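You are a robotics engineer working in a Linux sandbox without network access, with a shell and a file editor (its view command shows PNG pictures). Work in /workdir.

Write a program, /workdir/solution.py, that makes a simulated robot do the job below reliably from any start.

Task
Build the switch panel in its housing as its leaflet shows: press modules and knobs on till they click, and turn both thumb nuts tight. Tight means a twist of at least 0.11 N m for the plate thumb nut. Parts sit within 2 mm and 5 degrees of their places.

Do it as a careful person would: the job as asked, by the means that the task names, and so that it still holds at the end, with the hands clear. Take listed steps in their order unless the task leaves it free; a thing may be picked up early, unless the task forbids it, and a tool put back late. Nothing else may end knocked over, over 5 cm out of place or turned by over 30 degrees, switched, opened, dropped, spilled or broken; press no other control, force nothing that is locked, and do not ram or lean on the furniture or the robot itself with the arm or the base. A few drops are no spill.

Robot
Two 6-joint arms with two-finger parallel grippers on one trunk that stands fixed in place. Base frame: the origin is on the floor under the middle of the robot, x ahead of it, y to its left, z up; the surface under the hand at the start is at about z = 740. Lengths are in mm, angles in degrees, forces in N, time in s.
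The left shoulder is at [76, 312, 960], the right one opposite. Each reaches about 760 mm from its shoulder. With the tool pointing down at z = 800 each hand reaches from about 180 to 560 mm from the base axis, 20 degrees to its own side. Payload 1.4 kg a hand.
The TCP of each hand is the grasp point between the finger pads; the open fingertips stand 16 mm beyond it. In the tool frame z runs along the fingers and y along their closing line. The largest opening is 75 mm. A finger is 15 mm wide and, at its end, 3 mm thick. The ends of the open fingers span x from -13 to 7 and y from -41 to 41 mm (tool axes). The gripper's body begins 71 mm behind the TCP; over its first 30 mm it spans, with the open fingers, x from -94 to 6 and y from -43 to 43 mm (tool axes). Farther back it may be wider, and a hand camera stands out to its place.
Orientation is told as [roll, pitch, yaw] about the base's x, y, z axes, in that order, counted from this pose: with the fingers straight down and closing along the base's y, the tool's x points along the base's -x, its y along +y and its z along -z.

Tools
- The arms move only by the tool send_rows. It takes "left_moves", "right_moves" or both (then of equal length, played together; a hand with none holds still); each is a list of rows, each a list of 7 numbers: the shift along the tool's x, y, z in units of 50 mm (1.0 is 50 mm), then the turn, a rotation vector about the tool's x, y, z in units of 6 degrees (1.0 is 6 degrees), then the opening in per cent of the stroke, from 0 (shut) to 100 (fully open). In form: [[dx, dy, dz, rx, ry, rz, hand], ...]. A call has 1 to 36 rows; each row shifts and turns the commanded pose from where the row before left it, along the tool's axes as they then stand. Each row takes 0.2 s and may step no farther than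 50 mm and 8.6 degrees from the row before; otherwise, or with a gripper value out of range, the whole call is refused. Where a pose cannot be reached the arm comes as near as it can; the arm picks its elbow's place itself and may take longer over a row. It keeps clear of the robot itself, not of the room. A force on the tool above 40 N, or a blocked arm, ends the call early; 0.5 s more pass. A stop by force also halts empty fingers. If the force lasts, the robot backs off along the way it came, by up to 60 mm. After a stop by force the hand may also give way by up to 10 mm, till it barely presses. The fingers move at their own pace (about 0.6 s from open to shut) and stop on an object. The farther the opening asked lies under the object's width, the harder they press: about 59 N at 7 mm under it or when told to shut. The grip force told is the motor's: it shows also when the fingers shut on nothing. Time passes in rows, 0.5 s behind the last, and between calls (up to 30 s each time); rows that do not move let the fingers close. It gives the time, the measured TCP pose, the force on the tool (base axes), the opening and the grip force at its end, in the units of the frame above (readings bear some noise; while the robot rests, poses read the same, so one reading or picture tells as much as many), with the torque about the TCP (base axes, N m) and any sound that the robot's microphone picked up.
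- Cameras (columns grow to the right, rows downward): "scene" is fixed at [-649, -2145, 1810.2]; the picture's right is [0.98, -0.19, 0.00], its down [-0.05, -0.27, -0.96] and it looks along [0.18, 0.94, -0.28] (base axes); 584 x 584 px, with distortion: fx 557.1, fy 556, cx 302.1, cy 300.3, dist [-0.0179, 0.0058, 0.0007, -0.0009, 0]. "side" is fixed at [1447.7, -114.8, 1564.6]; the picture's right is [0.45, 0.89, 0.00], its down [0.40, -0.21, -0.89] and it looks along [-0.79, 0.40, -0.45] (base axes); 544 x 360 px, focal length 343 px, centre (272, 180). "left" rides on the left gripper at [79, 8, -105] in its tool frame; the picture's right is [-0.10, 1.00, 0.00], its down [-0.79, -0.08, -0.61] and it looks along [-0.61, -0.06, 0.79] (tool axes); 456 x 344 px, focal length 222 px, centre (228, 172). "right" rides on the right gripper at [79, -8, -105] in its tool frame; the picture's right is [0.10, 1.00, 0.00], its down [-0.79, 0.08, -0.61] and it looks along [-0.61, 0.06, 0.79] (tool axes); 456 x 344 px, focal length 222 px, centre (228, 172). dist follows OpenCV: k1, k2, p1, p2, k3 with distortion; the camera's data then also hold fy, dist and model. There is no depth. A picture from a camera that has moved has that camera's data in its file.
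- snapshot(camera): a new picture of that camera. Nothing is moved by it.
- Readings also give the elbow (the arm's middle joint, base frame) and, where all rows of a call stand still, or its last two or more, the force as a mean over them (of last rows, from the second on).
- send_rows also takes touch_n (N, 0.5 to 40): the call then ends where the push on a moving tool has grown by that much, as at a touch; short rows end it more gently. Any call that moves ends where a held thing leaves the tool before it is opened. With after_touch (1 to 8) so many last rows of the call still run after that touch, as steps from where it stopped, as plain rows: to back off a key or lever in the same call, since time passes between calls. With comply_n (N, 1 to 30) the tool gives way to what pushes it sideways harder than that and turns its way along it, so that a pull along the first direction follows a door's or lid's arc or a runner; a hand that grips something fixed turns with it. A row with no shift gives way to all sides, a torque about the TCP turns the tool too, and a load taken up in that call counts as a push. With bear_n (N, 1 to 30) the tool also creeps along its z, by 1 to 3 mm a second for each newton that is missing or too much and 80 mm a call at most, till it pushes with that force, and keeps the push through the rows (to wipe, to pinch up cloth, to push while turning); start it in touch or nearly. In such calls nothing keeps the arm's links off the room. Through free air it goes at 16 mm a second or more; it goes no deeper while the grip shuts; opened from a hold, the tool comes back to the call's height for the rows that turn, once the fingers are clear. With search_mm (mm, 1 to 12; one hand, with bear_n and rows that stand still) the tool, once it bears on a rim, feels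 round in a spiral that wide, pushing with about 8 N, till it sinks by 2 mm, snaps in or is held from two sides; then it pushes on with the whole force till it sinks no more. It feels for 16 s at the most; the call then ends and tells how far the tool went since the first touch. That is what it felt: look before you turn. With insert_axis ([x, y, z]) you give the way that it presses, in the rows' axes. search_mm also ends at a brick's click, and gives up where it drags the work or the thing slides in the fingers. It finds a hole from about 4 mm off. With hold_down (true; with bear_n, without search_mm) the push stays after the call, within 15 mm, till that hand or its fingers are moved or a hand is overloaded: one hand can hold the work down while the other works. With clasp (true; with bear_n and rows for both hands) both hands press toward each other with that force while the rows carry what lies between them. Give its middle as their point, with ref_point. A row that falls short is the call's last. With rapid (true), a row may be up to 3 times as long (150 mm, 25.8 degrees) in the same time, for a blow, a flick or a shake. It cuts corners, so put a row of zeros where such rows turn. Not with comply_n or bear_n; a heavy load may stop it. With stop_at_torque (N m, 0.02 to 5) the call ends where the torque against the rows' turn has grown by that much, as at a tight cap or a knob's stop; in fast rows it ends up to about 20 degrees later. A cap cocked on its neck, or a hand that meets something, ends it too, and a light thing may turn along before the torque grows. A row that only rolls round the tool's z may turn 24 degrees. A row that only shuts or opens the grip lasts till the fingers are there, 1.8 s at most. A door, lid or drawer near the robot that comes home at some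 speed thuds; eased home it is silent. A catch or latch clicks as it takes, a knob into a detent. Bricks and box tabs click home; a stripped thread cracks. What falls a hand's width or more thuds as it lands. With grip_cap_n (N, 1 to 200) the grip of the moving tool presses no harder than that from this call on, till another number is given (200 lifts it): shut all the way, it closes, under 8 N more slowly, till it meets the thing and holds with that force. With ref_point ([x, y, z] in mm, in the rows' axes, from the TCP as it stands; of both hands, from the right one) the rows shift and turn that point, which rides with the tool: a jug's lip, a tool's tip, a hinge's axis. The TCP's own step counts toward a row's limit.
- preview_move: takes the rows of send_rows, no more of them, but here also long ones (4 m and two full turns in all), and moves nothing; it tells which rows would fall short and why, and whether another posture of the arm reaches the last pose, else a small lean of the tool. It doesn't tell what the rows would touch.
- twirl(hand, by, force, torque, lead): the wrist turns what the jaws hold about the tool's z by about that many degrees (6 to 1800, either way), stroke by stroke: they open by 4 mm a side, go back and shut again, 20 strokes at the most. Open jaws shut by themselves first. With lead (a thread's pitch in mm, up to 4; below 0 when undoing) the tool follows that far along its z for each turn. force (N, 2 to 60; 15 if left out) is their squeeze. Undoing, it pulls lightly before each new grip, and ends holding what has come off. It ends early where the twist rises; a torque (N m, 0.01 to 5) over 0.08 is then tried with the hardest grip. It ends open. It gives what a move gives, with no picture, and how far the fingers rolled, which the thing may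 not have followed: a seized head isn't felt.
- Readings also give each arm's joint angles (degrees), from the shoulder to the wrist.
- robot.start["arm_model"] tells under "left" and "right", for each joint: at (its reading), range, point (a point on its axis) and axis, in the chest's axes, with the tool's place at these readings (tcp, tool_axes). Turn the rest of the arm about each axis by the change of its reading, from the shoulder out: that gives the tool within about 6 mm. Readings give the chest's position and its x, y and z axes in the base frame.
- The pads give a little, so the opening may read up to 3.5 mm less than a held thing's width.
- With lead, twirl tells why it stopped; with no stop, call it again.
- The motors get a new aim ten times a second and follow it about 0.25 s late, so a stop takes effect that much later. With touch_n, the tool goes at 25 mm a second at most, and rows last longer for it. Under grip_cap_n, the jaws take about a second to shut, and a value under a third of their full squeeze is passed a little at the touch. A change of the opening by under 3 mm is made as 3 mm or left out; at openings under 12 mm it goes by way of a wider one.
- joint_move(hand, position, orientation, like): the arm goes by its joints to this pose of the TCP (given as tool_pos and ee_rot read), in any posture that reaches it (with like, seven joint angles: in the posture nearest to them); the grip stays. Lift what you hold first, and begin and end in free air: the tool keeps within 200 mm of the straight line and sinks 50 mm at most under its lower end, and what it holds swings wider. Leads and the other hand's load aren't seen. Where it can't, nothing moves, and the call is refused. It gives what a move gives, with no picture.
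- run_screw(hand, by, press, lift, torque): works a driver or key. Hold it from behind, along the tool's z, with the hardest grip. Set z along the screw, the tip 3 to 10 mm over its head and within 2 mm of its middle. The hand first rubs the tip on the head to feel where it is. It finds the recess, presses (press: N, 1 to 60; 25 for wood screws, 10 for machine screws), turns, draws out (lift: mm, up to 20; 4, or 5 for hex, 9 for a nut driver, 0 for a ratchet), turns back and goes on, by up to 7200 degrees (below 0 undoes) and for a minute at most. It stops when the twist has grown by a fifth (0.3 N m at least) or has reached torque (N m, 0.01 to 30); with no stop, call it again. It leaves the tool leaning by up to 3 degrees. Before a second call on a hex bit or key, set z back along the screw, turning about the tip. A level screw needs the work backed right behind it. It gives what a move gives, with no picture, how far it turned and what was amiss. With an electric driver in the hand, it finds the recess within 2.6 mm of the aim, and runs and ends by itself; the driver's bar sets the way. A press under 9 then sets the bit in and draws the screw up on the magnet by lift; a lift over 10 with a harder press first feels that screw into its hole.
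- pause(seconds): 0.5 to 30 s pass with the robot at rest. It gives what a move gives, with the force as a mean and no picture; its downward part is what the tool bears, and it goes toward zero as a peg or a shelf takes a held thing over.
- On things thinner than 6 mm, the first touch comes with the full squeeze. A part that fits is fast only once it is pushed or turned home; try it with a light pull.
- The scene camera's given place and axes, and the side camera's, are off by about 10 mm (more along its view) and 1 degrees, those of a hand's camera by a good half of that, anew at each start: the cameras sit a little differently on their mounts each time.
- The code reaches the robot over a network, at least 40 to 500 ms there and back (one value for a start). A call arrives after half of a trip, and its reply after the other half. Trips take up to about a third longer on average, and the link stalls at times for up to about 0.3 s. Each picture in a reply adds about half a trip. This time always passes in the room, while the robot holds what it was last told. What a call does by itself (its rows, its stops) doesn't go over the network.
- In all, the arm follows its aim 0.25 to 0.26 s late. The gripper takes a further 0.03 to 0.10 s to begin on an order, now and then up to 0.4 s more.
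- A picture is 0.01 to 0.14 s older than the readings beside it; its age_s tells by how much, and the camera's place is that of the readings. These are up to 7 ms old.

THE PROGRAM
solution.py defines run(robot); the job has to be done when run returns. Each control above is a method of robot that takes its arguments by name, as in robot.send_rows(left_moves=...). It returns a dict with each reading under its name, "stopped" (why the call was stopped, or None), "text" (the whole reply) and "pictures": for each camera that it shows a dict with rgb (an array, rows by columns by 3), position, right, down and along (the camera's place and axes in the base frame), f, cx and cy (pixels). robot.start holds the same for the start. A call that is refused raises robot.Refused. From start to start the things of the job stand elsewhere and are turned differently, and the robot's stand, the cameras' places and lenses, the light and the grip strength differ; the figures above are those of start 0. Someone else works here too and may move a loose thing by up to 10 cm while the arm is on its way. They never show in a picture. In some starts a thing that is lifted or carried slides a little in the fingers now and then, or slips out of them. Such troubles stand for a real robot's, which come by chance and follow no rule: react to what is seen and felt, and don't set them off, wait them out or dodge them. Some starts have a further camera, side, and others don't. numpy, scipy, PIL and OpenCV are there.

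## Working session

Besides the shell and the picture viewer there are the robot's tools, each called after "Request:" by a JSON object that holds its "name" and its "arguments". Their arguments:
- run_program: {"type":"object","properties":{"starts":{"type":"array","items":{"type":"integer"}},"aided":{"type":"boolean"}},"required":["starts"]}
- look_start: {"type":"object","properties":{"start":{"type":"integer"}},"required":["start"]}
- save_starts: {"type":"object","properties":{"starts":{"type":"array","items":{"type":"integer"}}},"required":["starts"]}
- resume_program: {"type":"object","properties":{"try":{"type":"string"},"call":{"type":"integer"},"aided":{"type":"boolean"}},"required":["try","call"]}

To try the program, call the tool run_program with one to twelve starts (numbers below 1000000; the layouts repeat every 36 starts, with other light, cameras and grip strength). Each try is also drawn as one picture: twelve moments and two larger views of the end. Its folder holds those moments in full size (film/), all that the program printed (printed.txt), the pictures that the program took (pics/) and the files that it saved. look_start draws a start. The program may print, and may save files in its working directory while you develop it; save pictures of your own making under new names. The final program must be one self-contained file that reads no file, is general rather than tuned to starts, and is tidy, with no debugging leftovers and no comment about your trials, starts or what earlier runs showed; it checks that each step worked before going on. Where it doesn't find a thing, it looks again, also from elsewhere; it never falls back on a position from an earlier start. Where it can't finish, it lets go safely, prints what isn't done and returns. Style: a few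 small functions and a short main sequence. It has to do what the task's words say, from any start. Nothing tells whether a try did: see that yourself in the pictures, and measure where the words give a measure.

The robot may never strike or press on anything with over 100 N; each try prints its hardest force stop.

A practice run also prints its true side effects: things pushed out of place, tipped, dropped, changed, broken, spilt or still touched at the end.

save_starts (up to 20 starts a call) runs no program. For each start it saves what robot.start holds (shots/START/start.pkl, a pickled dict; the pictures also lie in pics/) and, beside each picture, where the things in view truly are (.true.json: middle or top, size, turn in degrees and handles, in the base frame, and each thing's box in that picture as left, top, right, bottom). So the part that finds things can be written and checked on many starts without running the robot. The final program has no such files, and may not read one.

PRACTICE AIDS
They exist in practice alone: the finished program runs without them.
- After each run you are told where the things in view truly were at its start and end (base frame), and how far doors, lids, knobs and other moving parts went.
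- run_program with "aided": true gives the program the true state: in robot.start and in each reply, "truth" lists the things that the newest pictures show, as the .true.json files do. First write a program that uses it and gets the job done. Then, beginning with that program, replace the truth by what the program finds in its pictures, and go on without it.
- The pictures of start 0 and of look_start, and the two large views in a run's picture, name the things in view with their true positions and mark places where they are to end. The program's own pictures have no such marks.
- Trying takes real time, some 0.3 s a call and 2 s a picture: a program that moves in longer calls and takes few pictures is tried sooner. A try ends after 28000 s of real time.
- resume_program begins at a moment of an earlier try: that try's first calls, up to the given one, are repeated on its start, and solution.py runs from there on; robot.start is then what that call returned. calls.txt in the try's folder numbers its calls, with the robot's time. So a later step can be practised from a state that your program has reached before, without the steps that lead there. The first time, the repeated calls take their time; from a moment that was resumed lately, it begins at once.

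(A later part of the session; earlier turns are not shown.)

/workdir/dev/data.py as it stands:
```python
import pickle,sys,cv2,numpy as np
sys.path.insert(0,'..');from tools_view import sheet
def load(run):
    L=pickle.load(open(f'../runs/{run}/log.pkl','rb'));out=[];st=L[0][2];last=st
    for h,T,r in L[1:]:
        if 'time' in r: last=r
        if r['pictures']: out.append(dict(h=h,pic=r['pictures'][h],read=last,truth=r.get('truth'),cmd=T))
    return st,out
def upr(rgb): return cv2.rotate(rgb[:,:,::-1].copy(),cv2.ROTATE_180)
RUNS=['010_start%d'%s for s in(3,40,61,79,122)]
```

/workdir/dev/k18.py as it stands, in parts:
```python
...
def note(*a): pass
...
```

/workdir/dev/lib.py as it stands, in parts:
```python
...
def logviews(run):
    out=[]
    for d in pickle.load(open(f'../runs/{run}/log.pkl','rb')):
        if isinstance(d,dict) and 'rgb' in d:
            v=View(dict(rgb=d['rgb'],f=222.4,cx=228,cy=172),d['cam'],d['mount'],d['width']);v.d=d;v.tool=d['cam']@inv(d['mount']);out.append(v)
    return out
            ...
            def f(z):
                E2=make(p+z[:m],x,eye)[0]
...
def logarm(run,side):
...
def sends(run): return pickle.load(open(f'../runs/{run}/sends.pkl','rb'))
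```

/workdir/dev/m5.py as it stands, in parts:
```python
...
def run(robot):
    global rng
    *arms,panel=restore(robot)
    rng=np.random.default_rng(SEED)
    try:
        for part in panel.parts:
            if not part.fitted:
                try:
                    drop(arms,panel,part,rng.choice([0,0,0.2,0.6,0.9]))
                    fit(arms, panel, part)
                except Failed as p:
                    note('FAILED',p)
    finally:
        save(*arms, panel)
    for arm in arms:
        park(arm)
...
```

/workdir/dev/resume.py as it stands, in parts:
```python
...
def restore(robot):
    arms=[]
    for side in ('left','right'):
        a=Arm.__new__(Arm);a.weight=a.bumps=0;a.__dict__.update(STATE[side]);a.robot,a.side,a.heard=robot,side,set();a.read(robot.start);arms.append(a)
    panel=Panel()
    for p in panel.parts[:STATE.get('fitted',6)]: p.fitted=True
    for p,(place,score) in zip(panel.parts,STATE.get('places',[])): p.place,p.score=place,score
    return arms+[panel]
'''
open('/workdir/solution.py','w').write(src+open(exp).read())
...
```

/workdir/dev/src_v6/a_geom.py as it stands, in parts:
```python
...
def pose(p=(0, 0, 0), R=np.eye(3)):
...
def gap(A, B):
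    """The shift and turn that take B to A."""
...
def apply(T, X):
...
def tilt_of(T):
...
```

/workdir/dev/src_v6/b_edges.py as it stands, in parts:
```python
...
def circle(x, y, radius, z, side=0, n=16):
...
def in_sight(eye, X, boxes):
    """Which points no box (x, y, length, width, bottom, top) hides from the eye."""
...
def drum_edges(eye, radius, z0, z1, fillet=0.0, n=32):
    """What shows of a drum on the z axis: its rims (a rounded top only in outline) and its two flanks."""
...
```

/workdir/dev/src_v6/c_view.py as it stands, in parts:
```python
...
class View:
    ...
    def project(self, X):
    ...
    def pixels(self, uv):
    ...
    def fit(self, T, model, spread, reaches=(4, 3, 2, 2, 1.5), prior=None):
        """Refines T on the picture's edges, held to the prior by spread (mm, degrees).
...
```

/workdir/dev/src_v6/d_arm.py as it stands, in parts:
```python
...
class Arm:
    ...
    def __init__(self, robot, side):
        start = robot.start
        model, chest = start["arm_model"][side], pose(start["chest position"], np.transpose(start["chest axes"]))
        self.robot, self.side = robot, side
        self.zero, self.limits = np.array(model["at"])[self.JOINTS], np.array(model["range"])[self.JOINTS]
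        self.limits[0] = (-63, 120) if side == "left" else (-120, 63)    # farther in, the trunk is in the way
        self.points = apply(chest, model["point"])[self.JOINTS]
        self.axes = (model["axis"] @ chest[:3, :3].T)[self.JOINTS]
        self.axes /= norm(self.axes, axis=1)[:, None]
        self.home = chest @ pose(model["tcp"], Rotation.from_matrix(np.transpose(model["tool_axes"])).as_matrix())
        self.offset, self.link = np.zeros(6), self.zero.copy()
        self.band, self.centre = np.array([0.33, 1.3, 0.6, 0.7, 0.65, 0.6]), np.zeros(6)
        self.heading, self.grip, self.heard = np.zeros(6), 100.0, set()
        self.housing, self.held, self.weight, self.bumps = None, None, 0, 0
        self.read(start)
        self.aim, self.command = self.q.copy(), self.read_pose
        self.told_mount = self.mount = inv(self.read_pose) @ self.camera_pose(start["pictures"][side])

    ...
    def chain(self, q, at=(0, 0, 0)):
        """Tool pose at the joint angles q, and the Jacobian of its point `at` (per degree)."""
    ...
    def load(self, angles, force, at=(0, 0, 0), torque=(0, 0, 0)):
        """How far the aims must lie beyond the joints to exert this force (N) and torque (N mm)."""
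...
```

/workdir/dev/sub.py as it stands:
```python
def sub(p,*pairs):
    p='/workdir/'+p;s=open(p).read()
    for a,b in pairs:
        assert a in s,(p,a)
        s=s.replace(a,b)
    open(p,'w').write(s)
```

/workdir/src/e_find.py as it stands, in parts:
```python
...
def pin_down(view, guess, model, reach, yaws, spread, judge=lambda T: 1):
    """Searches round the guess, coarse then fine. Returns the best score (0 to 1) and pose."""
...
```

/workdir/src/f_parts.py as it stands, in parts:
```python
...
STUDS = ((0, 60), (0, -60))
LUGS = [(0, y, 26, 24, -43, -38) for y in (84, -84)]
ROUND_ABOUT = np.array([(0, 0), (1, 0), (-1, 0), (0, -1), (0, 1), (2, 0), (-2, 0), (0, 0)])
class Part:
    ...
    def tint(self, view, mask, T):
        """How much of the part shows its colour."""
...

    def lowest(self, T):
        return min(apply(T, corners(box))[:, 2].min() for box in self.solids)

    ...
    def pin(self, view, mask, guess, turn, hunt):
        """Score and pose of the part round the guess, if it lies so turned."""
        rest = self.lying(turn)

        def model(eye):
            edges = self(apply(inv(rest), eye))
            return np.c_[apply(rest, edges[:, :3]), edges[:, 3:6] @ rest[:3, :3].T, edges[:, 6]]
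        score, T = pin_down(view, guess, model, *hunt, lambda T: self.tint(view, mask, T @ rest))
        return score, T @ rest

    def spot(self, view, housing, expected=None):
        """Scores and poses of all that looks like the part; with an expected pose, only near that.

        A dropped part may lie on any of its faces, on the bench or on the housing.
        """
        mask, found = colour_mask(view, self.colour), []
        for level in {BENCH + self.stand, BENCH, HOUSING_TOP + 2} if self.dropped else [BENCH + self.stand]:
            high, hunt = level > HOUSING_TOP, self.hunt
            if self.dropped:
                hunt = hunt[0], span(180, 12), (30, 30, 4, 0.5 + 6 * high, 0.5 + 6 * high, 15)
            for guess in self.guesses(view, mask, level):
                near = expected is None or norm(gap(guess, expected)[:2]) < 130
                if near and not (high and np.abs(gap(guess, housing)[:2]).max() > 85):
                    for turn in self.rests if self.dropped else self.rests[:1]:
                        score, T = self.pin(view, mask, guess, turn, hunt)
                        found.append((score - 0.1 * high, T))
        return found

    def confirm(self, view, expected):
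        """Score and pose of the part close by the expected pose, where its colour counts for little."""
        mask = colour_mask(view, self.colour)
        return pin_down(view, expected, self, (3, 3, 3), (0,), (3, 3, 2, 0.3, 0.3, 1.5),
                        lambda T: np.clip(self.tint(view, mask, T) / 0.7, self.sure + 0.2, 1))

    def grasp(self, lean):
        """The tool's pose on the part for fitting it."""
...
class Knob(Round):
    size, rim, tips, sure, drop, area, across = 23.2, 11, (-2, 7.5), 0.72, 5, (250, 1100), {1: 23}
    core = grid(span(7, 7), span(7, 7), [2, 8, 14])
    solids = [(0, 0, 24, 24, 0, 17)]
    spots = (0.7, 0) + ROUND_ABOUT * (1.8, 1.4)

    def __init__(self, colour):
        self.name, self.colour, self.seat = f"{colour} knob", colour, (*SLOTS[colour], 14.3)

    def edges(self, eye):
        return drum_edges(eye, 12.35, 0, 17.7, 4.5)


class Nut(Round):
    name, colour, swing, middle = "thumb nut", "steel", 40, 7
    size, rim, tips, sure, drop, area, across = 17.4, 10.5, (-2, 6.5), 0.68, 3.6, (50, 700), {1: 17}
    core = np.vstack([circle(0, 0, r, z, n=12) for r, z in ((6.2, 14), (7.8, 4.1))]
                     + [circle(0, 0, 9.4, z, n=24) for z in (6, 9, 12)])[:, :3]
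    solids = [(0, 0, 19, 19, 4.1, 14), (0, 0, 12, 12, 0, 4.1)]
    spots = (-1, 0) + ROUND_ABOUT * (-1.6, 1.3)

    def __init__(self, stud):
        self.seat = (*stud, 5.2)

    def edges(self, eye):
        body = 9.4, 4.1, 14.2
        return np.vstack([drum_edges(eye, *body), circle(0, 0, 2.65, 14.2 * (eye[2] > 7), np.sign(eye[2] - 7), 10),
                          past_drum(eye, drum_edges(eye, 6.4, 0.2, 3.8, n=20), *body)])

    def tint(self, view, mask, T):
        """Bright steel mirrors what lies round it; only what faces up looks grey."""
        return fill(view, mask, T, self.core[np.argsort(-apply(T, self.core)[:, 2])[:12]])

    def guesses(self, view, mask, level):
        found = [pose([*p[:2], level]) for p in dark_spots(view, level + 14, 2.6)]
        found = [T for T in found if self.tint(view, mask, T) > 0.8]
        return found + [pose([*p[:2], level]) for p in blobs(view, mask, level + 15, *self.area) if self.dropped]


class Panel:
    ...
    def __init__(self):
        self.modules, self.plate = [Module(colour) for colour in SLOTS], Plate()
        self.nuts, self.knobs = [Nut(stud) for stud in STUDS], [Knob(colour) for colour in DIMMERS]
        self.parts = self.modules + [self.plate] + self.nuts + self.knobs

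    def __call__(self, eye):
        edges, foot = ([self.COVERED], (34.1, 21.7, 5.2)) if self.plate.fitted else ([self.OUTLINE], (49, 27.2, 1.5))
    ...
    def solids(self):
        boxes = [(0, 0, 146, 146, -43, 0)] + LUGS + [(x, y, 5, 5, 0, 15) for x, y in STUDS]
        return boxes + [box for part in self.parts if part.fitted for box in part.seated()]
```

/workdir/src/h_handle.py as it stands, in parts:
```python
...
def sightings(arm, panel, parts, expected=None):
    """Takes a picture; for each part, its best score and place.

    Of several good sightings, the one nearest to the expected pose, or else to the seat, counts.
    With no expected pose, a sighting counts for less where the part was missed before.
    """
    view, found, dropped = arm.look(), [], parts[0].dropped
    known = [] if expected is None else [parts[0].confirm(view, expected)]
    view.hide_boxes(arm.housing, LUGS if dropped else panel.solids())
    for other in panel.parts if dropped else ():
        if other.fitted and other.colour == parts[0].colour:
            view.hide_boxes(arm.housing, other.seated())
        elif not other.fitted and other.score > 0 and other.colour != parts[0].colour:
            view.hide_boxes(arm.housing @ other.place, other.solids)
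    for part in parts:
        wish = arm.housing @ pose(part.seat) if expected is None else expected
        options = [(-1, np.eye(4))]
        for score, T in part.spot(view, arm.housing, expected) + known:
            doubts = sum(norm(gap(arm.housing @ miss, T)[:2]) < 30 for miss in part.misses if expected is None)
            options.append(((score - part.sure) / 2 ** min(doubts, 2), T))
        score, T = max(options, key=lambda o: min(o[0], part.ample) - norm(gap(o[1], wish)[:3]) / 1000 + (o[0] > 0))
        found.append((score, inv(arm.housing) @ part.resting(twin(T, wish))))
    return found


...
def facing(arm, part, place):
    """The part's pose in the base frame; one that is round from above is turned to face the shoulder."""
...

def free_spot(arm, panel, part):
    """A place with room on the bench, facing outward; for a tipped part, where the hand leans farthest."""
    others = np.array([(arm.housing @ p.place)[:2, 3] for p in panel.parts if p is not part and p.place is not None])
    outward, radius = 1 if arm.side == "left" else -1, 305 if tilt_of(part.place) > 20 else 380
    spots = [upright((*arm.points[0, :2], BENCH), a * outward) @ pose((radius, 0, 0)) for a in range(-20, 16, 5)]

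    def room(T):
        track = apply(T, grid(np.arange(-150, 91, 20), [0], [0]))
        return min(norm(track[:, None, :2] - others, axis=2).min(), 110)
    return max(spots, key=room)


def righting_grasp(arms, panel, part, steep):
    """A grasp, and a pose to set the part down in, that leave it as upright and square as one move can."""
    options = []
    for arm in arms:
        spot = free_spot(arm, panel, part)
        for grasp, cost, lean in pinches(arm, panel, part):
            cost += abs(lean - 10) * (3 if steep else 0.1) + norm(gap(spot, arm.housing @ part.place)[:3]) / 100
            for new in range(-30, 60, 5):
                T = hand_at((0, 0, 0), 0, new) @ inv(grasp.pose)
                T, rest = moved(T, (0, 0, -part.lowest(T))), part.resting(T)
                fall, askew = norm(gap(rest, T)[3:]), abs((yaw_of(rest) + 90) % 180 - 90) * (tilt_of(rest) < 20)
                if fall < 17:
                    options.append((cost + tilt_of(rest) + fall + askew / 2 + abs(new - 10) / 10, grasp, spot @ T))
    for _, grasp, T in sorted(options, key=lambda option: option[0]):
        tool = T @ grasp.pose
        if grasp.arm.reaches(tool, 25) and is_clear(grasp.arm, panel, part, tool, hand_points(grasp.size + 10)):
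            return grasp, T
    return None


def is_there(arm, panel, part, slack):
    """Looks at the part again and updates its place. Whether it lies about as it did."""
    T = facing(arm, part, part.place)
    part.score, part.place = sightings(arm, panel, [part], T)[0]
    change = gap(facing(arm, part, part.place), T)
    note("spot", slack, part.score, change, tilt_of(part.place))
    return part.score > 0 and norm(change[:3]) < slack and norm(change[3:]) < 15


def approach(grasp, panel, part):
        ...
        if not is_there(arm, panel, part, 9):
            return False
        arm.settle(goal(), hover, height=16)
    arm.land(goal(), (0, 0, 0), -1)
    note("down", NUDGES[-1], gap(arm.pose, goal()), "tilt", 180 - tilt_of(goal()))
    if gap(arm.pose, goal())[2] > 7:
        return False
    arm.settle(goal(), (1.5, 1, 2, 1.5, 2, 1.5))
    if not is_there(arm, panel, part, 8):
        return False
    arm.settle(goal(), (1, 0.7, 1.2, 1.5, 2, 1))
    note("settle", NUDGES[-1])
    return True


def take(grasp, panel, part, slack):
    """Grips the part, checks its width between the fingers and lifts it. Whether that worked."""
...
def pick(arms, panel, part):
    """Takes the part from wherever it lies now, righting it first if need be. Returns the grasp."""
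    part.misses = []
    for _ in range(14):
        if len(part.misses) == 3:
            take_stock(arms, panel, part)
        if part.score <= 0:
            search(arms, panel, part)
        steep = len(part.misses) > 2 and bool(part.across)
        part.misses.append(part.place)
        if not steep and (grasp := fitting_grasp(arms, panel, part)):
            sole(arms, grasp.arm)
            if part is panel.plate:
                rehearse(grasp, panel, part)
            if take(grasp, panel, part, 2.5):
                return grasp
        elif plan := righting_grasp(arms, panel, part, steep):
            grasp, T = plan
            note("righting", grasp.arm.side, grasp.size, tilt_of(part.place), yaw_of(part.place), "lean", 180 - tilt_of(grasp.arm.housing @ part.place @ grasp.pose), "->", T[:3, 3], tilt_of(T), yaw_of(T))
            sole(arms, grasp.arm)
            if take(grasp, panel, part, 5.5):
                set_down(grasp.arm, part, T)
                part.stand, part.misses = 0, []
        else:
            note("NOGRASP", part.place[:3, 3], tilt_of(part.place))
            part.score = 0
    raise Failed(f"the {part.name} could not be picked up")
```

View /workdir/v/a.png

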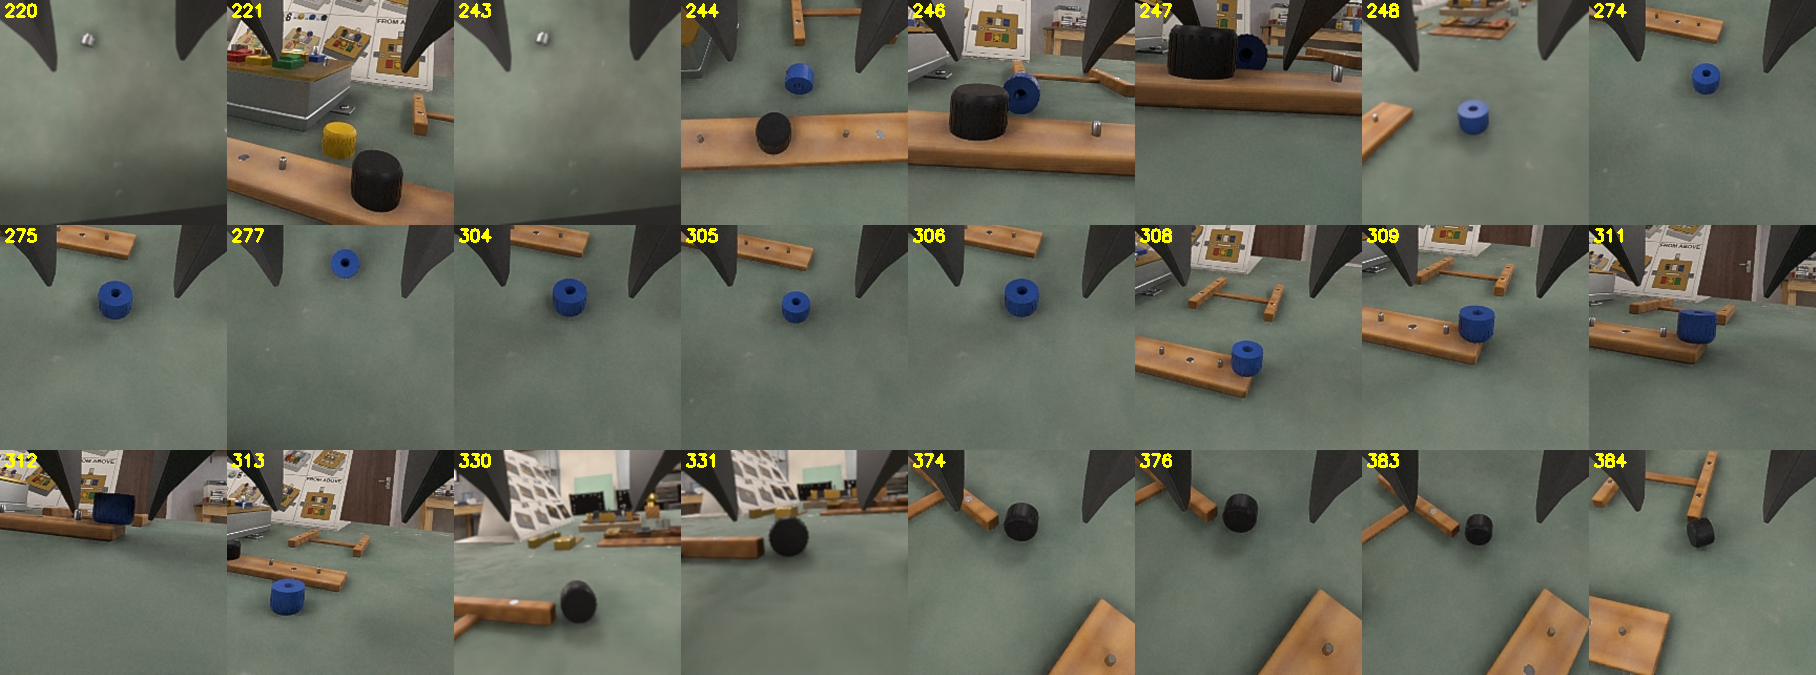

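```bash
cd /workdir/dev; cat > n4.py <<'E'
from lib import *
S=sends('043_start2030')
L=logarm('043_start2030','left')
for s in S:
    if 2896<s['time']<2915 or 3070<s['time']<3090: print(s['side'],s['time'],'aim',s['aims'][-1] if len(s['aims']) else None,'q',s['q'],L.chain(s['q'])[0][:3,3])
import glob
for r in sorted(glob.glob('../runs/04[01]_*')+glob.glob('../runs/039*')):
    try: S=pickle.load(open(r+'/sends.pkl','rb'))
    except: continue
    print(r[8:],[ (side,np.round(f([s['q'][0] for s in S if s['side']==side]),1)) for side,f in(('left',min),('right',max))])
E
python n4.py; grep -c REACH ../runs/04[01]*/notes.txt ../runs/039*/notes.txt
```

```text
left 2898.1 aim [63.22 54.89 63.73 24.62 88.33  3.31] q [63.04 53.66 64.73 23.94 89.03  3.94] [ 321.4 -227.5  836. ]
left 2900.4 aim [62.89 63.26 54.49 25.77 90.85  3.01] q [63.05 56.87 61.51 23.99 89.45  3.71] [ 326.3 -234.3  823.8]
left 2902.3 aim [63.03 52.42 55.03 32.72 90.15  3.14] q [62.97 56.61 53.56 34.12 90.81  3.08] [ 330.4 -230.7  856.7]
left 2905.1 aim [62.55 53.11 61.06 26.37 89.2   4.38] q [62.79 54.22 61.   26.89 90.18  3.96] [ 329.2 -229.8  847.9]
left 2907.2 aim [62.43 63.48 53.84 24.92 89.11  3.09] q [62.79 57.2  58.17 26.43 89.99  3.94] [ 332.8 -237.8  836.6]
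left 2909.0 aim [62.6  54.02 52.79 33.05 89.15  3.37] q [62.6  57.45 52.54 32.68 89.3   3.68] [ 333.4 -238.6  857.3]
left 2911.8 aim [62.46 53.59 60.25 26.81 90.84  3.  ] q [62.64 54.97 60.05 27.6  89.91  3.55] [ 330.3 -229.5  845. ]
left 2914.1 aim [62.27 63.26 54.23 24.64 90.94  3.14] q [62.52 58.3  58.24 26.28 90.02  3.46] [ 334.6 -234.3  825.2]
right 3071.2 aim [ -6.19   2.37 107.83  70.59  87.96  -8.17] q [ -6.29   2.68 109.04  69.99  88.52  -7.91] [289.79 327.06 950.01]
left 3076.9 aim [62.6  54.17 63.91 26.02 88.28  2.41] q [62.16 52.98 64.3  25.71 88.69  2.78] [ 327.9 -220.6  842. ]
left 3079.3 aim [63.1  63.11 54.2  25.72 90.5   3.73] q [62.19 57.45 59.08 26.17 88.89  2.88] [ 334.4 -232.6  828.9]
left 3081.1 aim [62.28 54.14 52.9  35.47 89.24  2.88] q [62.22 56.56 54.09 34.27 89.17  2.82] [ 332.  -226.7  853.7]
left 3083.1 aim [63.1  53.97 59.75 27.59 90.5   3.73] q [63.19 54.26 58.18 30.34 90.97  3.51] [ 327.7 -230.2  858.5]
left 3085.4 aim [61.95 63.46 53.23 26.09 89.25  3.82] q [62.87 58.02 55.02 29.02 90.76  3.54] [ 335.6 -239.6  842.9]
left 3087.2 aim [62.23 56.06 50.26 35.93 90.06  3.63] q [62.23 57.72 51.13 35.32 90.59  3.45] [ 338.2 -231.   858.4]
left 3088.6 aim [61.6  56.58 48.46 39.31 89.89  3.63] q [61.55 57.67 48.79 38.7  90.38  3.43] [ 342.4 -225.1  867.3]
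039_start2019 [('left', np.float64(-10.2)), ('right', np.float64(42.7))]
039_start2020 [('left', np.float64(-9.6)), ('right', np.float64(43.1))]
039_start2022 [('left', np.float64(-6.5)), ('right', np.float64(64.8))]
039_start2041 [('left', np.float64(-17.9)), ('right', np.float64(42.8))]
040_start2017 [('left', np.float64(-15.6)), ('right', np.float64(65.0))]
040_start2018 [('left', np.float64(-6.6)), ('right', np.float64(39.0))]
040_start2027 [('left', np.float64(-10.4)), ('right', np.float64(44.4))]
040_start2033 [('left', np.float64(-17.5)), ('right', np.float64(44.9))]
040_start2035 [('left', np.float64(-6.3)), ('right', np.float64(43.9))]
040_start2045 [('left', np.float64(-8.5)), ('right', np.float64(41.2))]
041_start2021 [('left', np.float64(-6.6)), ('right', np.float64(59.8))]
041_start2023 [('left', np.float64(-6.4)), ('right', np.float64(40.6))]
041_start2024 [('left', np.float64(-7.2)), ('right', np.float64(50.9))]
041_start2030 [('left', np.float64(-9.0)), ('right', np.float64(39.0))]
041_start2032 [('left', np.float64(-11.6)), ('right', np.float64(38.8))]
041_start2046 [('left', np.float64(-6.6)), ('right', np.float64(39.6))]
041_start2048 [('left', np.float64(-15.8)), ('right', np.float64(39.2))]
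041_start2071 [('left', np.float64(-9.0)), ('right', np.float64(44.7))]
../runs/040_start2017/notes.txt:3
../runs/040_start2018/notes.txt:0
../runs/040_start2027/notes.txt:0
../runs/040_start2033/notes.txt:0
../runs/040_start2035/notes.txt:0
../runs/040_start2045/notes.txt:0
../runs/041_start2021/notes.txt:0
../runs/041_start2023/notes.txt:0
../runs/041_start2024/notes.txt:0
../runs/041_start2030/notes.txt:0
../runs/041_start2032/notes.txt:0
../runs/041_start2046/notes.txt:0
../runs/041_start2048/notes.txt:0
../runs/041_start2071/notes.txt:0
../runs/039_start2019/notes.txt:0
../runs/039_start2020/notes.txt:0
../runs/039_start2022/notes.txt:0
../runs/039_start2041/notes.txt:0
```

```bash
cd /workdir/dev; cat > n4.py <<'E'
from lib import *
import glob
for r in sorted(glob.glob('../runs/04[01]_*')+glob.glob('../runs/039*')):
    try: S=pickle.load(open(r+'/sends.pkl','rb'))
    except: continue
    out=[]
    for side in('left','right'):
        s=max((s for s in S if s['side']==side),key=lambda s:s['q'][0]);out+=[side,s['q'][:3].round(),int(s['time'])]
    print(r[8:],*out)
print(pickle.load(open('../shots/0/start.pkl','rb'))['arm_model']['left']['range'],pickle.load(open('../shots/0/start.pkl','rb'))['arm_model']['right']['range'])
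E
python n4.py; grep -B6 -A3 REACH ../runs/040_start2017/notes.txt | cut -c1-140 | head -50
```

```text
039_start2019 left [44. 53. 79.] 2256 right [ 43.  41. 102.] 84
039_start2020 left [50. 56. 71.] 1605 right [43. 64. 46.] 401
039_start2022 left [50. 42. 84.] 2783 right [65. 47. 70.] 621
039_start2041 left [49. 62. 57.] 1784 right [43. 71. 27.] 537
040_start2017 left [47. 44. 82.] 2061 right [65. 54. 56.] 76
040_start2018 left [53. 58. 67.] 1960 right [39. 42. 78.] 18
040_start2027 left [52. 53. 64.] 1729 right [44. 63. 37.] 529
040_start2033 left [53. 51. 68.] 1935 right [45. 64. 36.] 550
040_start2035 left [ 36.  21. 113.] 73 right [44. 60. 39.] 16
040_start2045 left [48. 67. 49.] 1898 right [41. 67. 36.] 643
041_start2021 left [48. 42. 86.] 2204 right [ 60.  30. 103.] 75
041_start2023 left [48. 42. 84.] 1967 right [41. 42. 78.] 20
041_start2024 left [49. 42. 84.] 1817 right [51. 44. 82.] 67
041_start2030 left [53. 57. 66.] 1951 right [39. 34. 78.] 37
041_start2032 left [52. 58. 67.] 2029 right [39. 33. 79.] 42
041_start2046 left [49. 52. 76.] 1908 right [40. 42. 79.] 18
041_start2048 left [ 45.  32. 100.] 875 right [39. 33. 79.] 1971
041_start2071 left [52. 63. 55.] 1609 right [45. 62. 40.] 505
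[[-148.0, 173.0], [-88.0, 118.0], [0.0, 0.0], [2.0, 175.0], [-88.0, 88.0], [2.0, 178.0], [-118.0, 118.0]] [[-148.0, 173.0], [-88.0, 118.0], [0.0, 0.0], [2.0, 175.0], [-88.0, 88.0], [2.0, 178.0], [-118.0, 118.0]]
  33   6 survey red module 0.32 [-83.3 266.9 -42.3] -11.62 0.00
  38   7 survey black module 0.25 [7. 210.5 -44.7] 8.73 0.00
  42   7 mount 0.91
  63  12 calibrated left 5 [-0. -0. -0.5 -1.9 2. -2.6] [575.7 36.3 783. ] 0.17
  64  12 ===== blue module
  74  12 STOP None [-2.7 -11.2 -0.7]
  74  12 REACH
  78  12 STOP None [-0.1 -1.8 2.2]
  78  12 REACH
  80  12 STOP None [-4. -13. 0.]
  80  12 REACH
  89  13 survey white module 0.36 [-157.4 264.6 -44.9] -14.95 0.00
  89  13 survey black module 0.24 [2.8 205.9 -43.9] 7.15 0.00
  89  13 survey green module 0.39 [-118.9 188.6 -43.6] -4.97 0.00
```

```bash
cd /workdir/dev; python - <<'E'
from sub import sub
sub('src/d_arm.py',('''self.limits[0] = (-63, 120) if side == "left" else (-120, 63)    #''','''self.limits[0, 1] = 63    #'''))
E
cat > n5.py <<'E'
from lib import *
def contrast(view,T):
    eye=apply(inv(T),view.cam[:3,3]);z=0 if eye[2]<9 else 17.7
    grey=view.log.mean(2)
    ring,mid=(grey[view.pixels(view.project(apply(T,circle(0,0,r,z,n=12)[:,:3])))] for r in (6.5,1.5))
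    return z,np.degrees(np.arcsin(abs(eye[2]-z)/norm(eye-[0,0,z]))),np.percentile(ring,25)-np.percentile(mid,30)
V=logviews('043_start2030')
for col,ks in (('yellow',[205,207,208,221,222,224]),('blue',[228,230,231,244,245,246,247,248,249,261,274,275,276,277,278,304,305,307,308,309,311,312,313,352]),('black',[314,316,318,320,330,331,334,346,347,361,373,374,383,384])):
    p=Knob(col);p.dropped=True
    for k in ks:
        v=V[k];f=sorted(p.spot(v,v.d['housing']),key=lambda o:-o[0]);seen=[];out=''
        for s,T in f:
            if s>.75 and not any(T[:3,2]@z>.8 for z in seen):
                seen.append(T[:3,2]);out+=' | %.2f tilt %3.0f face %2.0f elev %2.0f c %5.1f'%(s,tilt_of(T),*contrast(v,T))
        print(col,k,out)
E
python n5.py
```

```text
yellow 205  | 0.94 tilt   0 face 18 elev 36 c   0.3 | 0.93 tilt  90 face 18 elev 50 c   1.4 | 0.87 tilt 180 face  0 elev 37 c   2.1
yellow 207  | 0.94 tilt   0 face 18 elev  4 c  -1.4
yellow 208  | 1.00 tilt   0 face 18 elev 51 c  -1.0 | 1.00 tilt  90 face 18 elev 37 c  14.0 | 0.98 tilt 180 face  0 elev 51 c   0.3
yellow 221  | 0.96 tilt   0 face 18 elev 22 c  -1.0 | 0.88 tilt  90 face 18 elev 16 c  -2.8 | 0.75 tilt 180 face  0 elev 23 c   1.2
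yellow 222  | 0.98 tilt   0 face 18 elev 37 c  -0.3 | 0.94 tilt  90 face 18 elev 49 c  -4.5 | 0.84 tilt 180 face  0 elev 37 c   0.2
yellow 224 
blue 228  | 1.00 tilt   0 face 18 elev 33 c  -0.6 | 0.89 tilt  90 face 18 elev 53 c  -4.7 | 0.79 tilt 180 face  0 elev 34 c  -0.3
blue 230  | 0.81 tilt   0 face 18 elev 19 c  -0.5
blue 231  | 1.00 tilt  90 face  0 elev 37 c  -6.3 | 0.94 tilt   0 face 18 elev 50 c  -0.6 | 0.83 tilt 180 face  0 elev 50 c  -6.3
blue 244  | 0.98 tilt  90 face 18 elev 37 c  -2.2 | 0.94 tilt   0 face 18 elev 49 c  -2.2 | 0.93 tilt  90 face  0 elev 37 c   1.8
blue 245  | 0.85 tilt  90 face  0 elev 65 c  22.9
blue 246  | 0.86 tilt  90 face  0 elev 74 c  40.1
blue 247 
blue 248  | 0.96 tilt   0 face 18 elev 32 c  24.2 | 0.95 tilt 180 face  0 elev 33 c  53.9 | 0.77 tilt  90 face 18 elev 53 c  -5.0
blue 249  | 0.98 tilt   0 face 18 elev 36 c  34.7 | 0.95 tilt 180 face  0 elev 36 c  53.8 | 0.85 tilt  90 face 18 elev 50 c  -3.8
blue 261  | 1.00 tilt   0 face 18 elev 60 c  38.7 | 1.00 tilt 180 face  0 elev 60 c  51.6
blue 274  | 1.00 tilt   0 face 18 elev 49 c  33.1 | 1.00 tilt 180 face  0 elev 50 c  48.0 | 0.94 tilt  90 face 18 elev 37 c  -5.8
blue 275  | 1.00 tilt   0 face 18 elev 47 c  32.5 | 0.98 tilt 180 face  0 elev 47 c  48.5 | 0.85 tilt  90 face 18 elev 38 c  -3.7
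blue 276  | 0.96 tilt   0 face 18 elev 44 c  16.4 | 0.95 tilt 180 face  0 elev 44 c  28.6 | 0.77 tilt  90 face 18 elev 40 c  -7.9
blue 277  | 1.00 tilt   0 face 18 elev 80 c  73.5 | 0.88 tilt 180 face  0 elev 80 c  74.0
blue 278  | 1.00 tilt   0 face 18 elev 34 c  33.5 | 0.95 tilt 180 face  0 elev 34 c  53.2 | 0.81 tilt  90 face 18 elev 52 c  -5.7
blue 304  | 1.00 tilt   0 face 18 elev 47 c  26.2 | 0.98 tilt 180 face  0 elev 47 c  47.2 | 0.87 tilt  90 face 18 elev 38 c  -4.7
blue 305  | 1.00 tilt   0 face 18 elev 50 c  34.3 | 1.00 tilt 180 face  0 elev 50 c  51.4 | 0.91 tilt  90 face 18 elev 36 c  -2.4
blue 307  | 0.90 tilt   0 face 18 elev 44 c  10.5 | 0.87 tilt 180 face  0 elev 44 c  33.5 | 0.77 tilt  90 face 18 elev 40 c  -7.6
blue 308  | 0.98 tilt 180 face  0 elev 33 c  27.5 | 0.98 tilt   0 face 18 elev 33 c  16.5 | 0.79 tilt  90 face 18 elev 53 c  -3.6
blue 309  | 0.97 tilt 180 face  0 elev 25 c  26.5 | 0.88 tilt   0 face 18 elev 25 c  10.2
blue 311  | 0.97 tilt 180 face  0 elev  8 c  26.1 | 0.85 tilt   0 face 18 elev  7 c   9.1
blue 312 
blue 313  | 0.98 tilt 180 face  0 elev 22 c  25.0 | 0.90 tilt   0 face 18 elev 22 c  12.5
blue 352  | 1.00 tilt   0 face 18 elev 33 c  10.2 | 1.00 tilt 180 face  0 elev 33 c  23.2 | 0.89 tilt  90 face 18 elev 55 c  -7.6
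black 314  | 0.96 tilt   0 face 18 elev 39 c  -1.2 | 0.93 tilt  90 face 18 elev 46 c  -1.7 | 0.82 tilt 180 face  0 elev 40 c  -1.1
black 316  | 1.00 tilt   0 face 18 elev 24 c   0.6
black 318  | 0.92 tilt  90 face 18 elev 26 c  -1.2
black 320  | 0.96 tilt  90 face 18 elev 25 c  -1.7
black 330  | 1.00 tilt  90 face 18 elev 66 c  -1.9
black 331  | 0.94 tilt  90 face 18 elev 80 c  -1.8 | 0.88 tilt  90 face  0 elev 81 c  -3.2
black 334  | 1.00 tilt  90 face 18 elev 33 c  -1.4
black 346  | 0.94 tilt  90 face 18 elev 67 c  -1.1
black 347  | 0.89 tilt  90 face 18 elev 79 c  -1.9
black 361  | 0.98 tilt  90 face 18 elev 33 c  -1.4
black 373  | 1.00 tilt  90 face 18 elev 37 c  -1.8 | 0.96 tilt   0 face 18 elev 49 c -15.1 | 0.84 tilt 180 face  0 elev 49 c  -7.4
black 374  | 1.00 tilt  90 face 18 elev 38 c  -2.0 | 0.83 tilt   0 face 18 elev 46 c -17.4
black 383  | 1.00 tilt   0 face 18 elev 49 c -12.6 | 0.98 tilt  90 face 18 elev 37 c  -0.6
black 384  | 0.96 tilt  90 face 18 elev 13 c  -1.9 | 0.94 tilt  90 face 18 elev 34 c   1.3
```

```bash
cd /workdir/dev; python - <<'E'
from sub import sub
sub('src/f_parts.py',
('''    def lowest(self, T):''','''    def way_up(self, view, T):
        """How well the picture bears out which face of the part is in view."""
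        return 1

    def lowest(self, T):'''),
('''        score, T = pin_down(view, guess, model, *hunt, lambda T: self.tint(view, mask, T @ rest))
''','''        score, T = pin_down(view, guess, model, *hunt,
                            lambda T: self.tint(view, mask, T @ rest) * self.way_up(view, T @ rest))
'''),
("np.clip(self.tint(view, mask, T) / 0.7, self.sure + 0.2, 1))","np.clip(self.tint(view, mask, T) / 0.7, self.sure + 0.2, 1) * self.way_up(view, T))"),
("(250, 1100), {1: 23}","(250, 1100), {1: 23, 2: 17}"),
("(50, 700), {1: 17}","(50, 700), {1: 17, 2: 13.5}"),
('''        return drum_edges(eye, 12.35, 0, 17.7, 4.5)
''','''        return drum_edges(eye, 12.35, 0, 17.7, 4.5)

    def way_up(self, view, T):
        """Only the underside has a bore, and that does not look dark in every light."""
        z, grey = 17.7 * (apply(inv(T), view.cam[:3, 3])[2] > self.middle), view.log.mean(2)
        face, bore = (grey[view.pixels(view.project(apply(T, circle(0, 0, r, z)[:, :3])))] for r in (6.5, 1.5))
        dark = np.percentile(face, 25) - np.percentile(bore, 30) > 8
        return (0.8 if dark else 1) if z else (1 if dark else 0.9)
'''),
("        self.parts = self.modules + [self.plate] + self.nuts + self.knobs\n","        self.parts = self.modules + [self.plate] + self.nuts + self.knobs\n        self.stands = []    # where parts were laid out on wooden stands\n"),
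("boxes = [(0, 0, 146, 146, -43, 0)] + LUGS +","boxes = [BOX] + LUGS +"),
("LUGS = [","BOX = 0, 0, 146, 146, -43, 0\nLUGS = ["),
('''                        score, T = self.pin(view, mask, guess, turn, hunt)
                        found.append((score - 0.1 * high, T))
        return found
''','''                        score, T = self.pin(view, mask, guess, turn, hunt)
                        eye, top = apply(inv(housing), [view.cam[:3, 3], apply(T, (0, 0, self.middle)) + [0, 0, 12]])
                        found.append((score * in_sight(eye, top[None], [BOX])[0] - 0.1 * high, T))
        return found
'''))
sub('src/j_main.py',('''        for part in panel.parts:
            fit(''','''        panel.stands = [part.place for part in panel.parts if part.stand and part.score > 0]
        for part in panel.parts:
            fit('''))
sub('src/h_handle.py',
('''        score, T = max(options, key=lambda o: min(o[0], part.ample) - norm(gap(o[1], wish)[:3]) / 1000 + (o[0] > 0))
''','''        score, T = max(options, key=lambda o: min(o[0], part.ample) + (o[0] > 0)
                       - norm(gap(o[1], wish)[:3]) / 1000 + 0.03 * max(o[1][:3, 2] @ wish[:3, 2], 0))
'''),
('''    others = np.array([(arm.housing @ p.place)[:2, 3] for p in panel.parts if p is not part and p.place is not None])
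''','''    places = panel.stands + [other.place for other in panel.parts if other is not part and other.place is not None]
    others = (arm.housing @ places)[:, :2, 3]
'''),
('''def righting_grasp(arms, panel, part, steep):
    """A grasp, and a pose to set the part down in, that leave it as upright and square as one move can."""
''','''def righting_grasp(arms, panel, part, steep, tried):
    """A grasp, and a pose to set the part down in, that leave it as upright and square as one move can.

    The closing lines of the grasps that were tried in vain are avoided.
    """
'''),
('''            cost += abs(lean - 10) * (3 if steep else 0.1) + norm(gap(spot, arm.housing @ part.place)[:3]) / 100
''','''            cost += abs(lean - 10) * (3 if steep else 0.1) + norm(gap(spot, arm.housing @ part.place)[:3]) / 100
            cost += sum(50 * (closing_line(grasp, part) @ y) ** 4 for y in tried[1:])
'''),
('''def free_spot(''','''def closing_line(grasp, part):
    return (facing(grasp.arm, part, part.place) @ grasp.pose)[:3, 1]


def free_spot('''),
('''def is_there(arm, panel, part, slack):
    """Looks at the part again and updates its place. Whether it lies about as it did."""
    T = facing(arm, part, part.place)
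    part.score, part.place = sightings(arm, panel, [part], T)[0]
''','''def is_there(arm, panel, part, slack, shaded=False):
    """Looks at the part again and updates its place. Whether it lies about as it did.

    Shaded between the fingers it may not show; then the last sighting stands.
    """
    T = facing(arm, part, part.place)
    score, place = sightings(arm, panel, [part], T)[0]
    if score > 0 or not shaded:
        part.score, part.place = score, place
    note("unseen", score) if score <= 0 else None
'''),
("    if not is_there(arm, panel, part, 8):","    if not is_there(arm, panel, part, 8, shaded=True):"),
('''    part.misses = []
    for _ in range(14):''','''    part.misses, tried = [], []
    for _ in range(20):'''),
("righting_grasp(arms, panel, part, steep):\n            grasp, T = plan\n","righting_grasp(arms, panel, part, steep, tried):\n            grasp, T = plan\n            tried.append(closing_line(grasp, part))\n"),
("            if take(grasp, panel, part, 5.5):","            if take(grasp, panel, part, 2.5 if part.is_round else 5.5):"),
("part.stand, part.misses = 0, []","part.stand, part.misses, tried = 0, [], []"),
)
sub('dev/resume.py',("    return arms+[panel]\n","    panel.stands=[pose((-135,y,-35)) for y in (-50,-95,-140,-192,-244)]+[pose((30,-215,-31))]\n    return arms+[panel]\n"))
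E
sed -i 's/^    note("unseen", score) if score <= 0 else None/    note("seen", score)/' ../src/h_handle.py; sed -i '/note("seen", score)/d' ../src/h_handle.py; sed -i 's/note("spot", slack, part.score,/note("spot", slack, score,/' ../src/h_handle.py
python resume.py 041_start2030 m5.py 7; python check.py
```

```text
364 701.8 s send_rows

undefined rng drop
undefined rng drop
undefined rng drop
undefined rng run
unused ['run', 'P', 'truth', 'sound']
```

Request:
{"name": "resume_program", "arguments": {"try": "041_start2030", "call": 364}}

```text
start 2030: the program ran to its end; ended at 5207 s after 1813 calls; force stops 0; side effects: none; picture: runs/044_start2030/film.png
truly, at the start (base frame, mm): brass cover plate middle [590.0, -185.0, 760.0], turned -90.0 degrees; black dimmer module middle [658.0, 244.0, 764.0], turned -61.0 degrees; white switch module middle [444.0, 314.0, 760.0], turned -62.0 degrees; blue dimmer module middle [451.0, 171.0, 764.0], turned -125.0 degrees; red switch module middle [647.0, 328.0, 760.0], turned -124.0 degrees; yellow dimmer module middle [582.0, 165.0, 764.0], turned -103.0 degrees; green switch module middle [428.0, 238.0, 760.0], turned -62.0 degrees; plate thumb nut middle [418.0, -24.0, 755.0], turned -90.0 degrees; plate thumb nut middle [424.0, -72.0, 755.0], turned -88.0 degrees; black dimmer knob middle [425.0, -110.0, 756.0], turned -90.0 degrees; blue dimmer knob middle [425.0, -162.0, 756.0], turned -90.0 degrees; yellow dimmer knob middle [425.0, -214.0, 756.0], turned -90.0 degrees; water pipe leaflet middle [420.0, 696.0, 873.0], turned 180.0 degrees
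truly, at the end (base frame, mm): brass cover plate middle [560.0, 29.0, 792.0], turned -90.0 degrees; black dimmer module middle [594.0, 61.0, 783.0], turned -90.0 degrees; white switch module middle [594.0, 30.0, 779.0], turned -90.0 degrees; blue dimmer module middle [594.0, -1.0, 783.0], turned -90.0 degrees; red switch module middle [526.0, 61.0, 779.0], turned -90.0 degrees; yellow dimmer module middle [526.0, 30.0, 783.0], turned -90.0 degrees; green switch module middle [526.0, -1.0, 779.0], turned -90.0 degrees; plate thumb nut middle [560.0, 90.0, 794.0], turned -82.0 degrees; plate thumb nut middle [513.0, -60.0, 747.0], turned 0.0 degrees; black dimmer knob middle [594.0, 61.0, 806.0], turned -83.0 degrees; blue dimmer knob middle [594.0, -1.0, 806.0], turned 143.0 degrees; yellow dimmer knob middle [526.0, 30.0, 806.0], turned -134.0 degrees; copper lock lever middle [415.0, -530.0, 757.0], turned -90.0 degrees; black lock lever middle [470.0, -530.0, 757.0], turned -90.0 degrees; brass lock lever middle [525.0, -530.0, 757.0], turned -90.0 degrees; water pipe leaflet middle [420.0, 696.0, 873.0], turned 180.0 degrees
```

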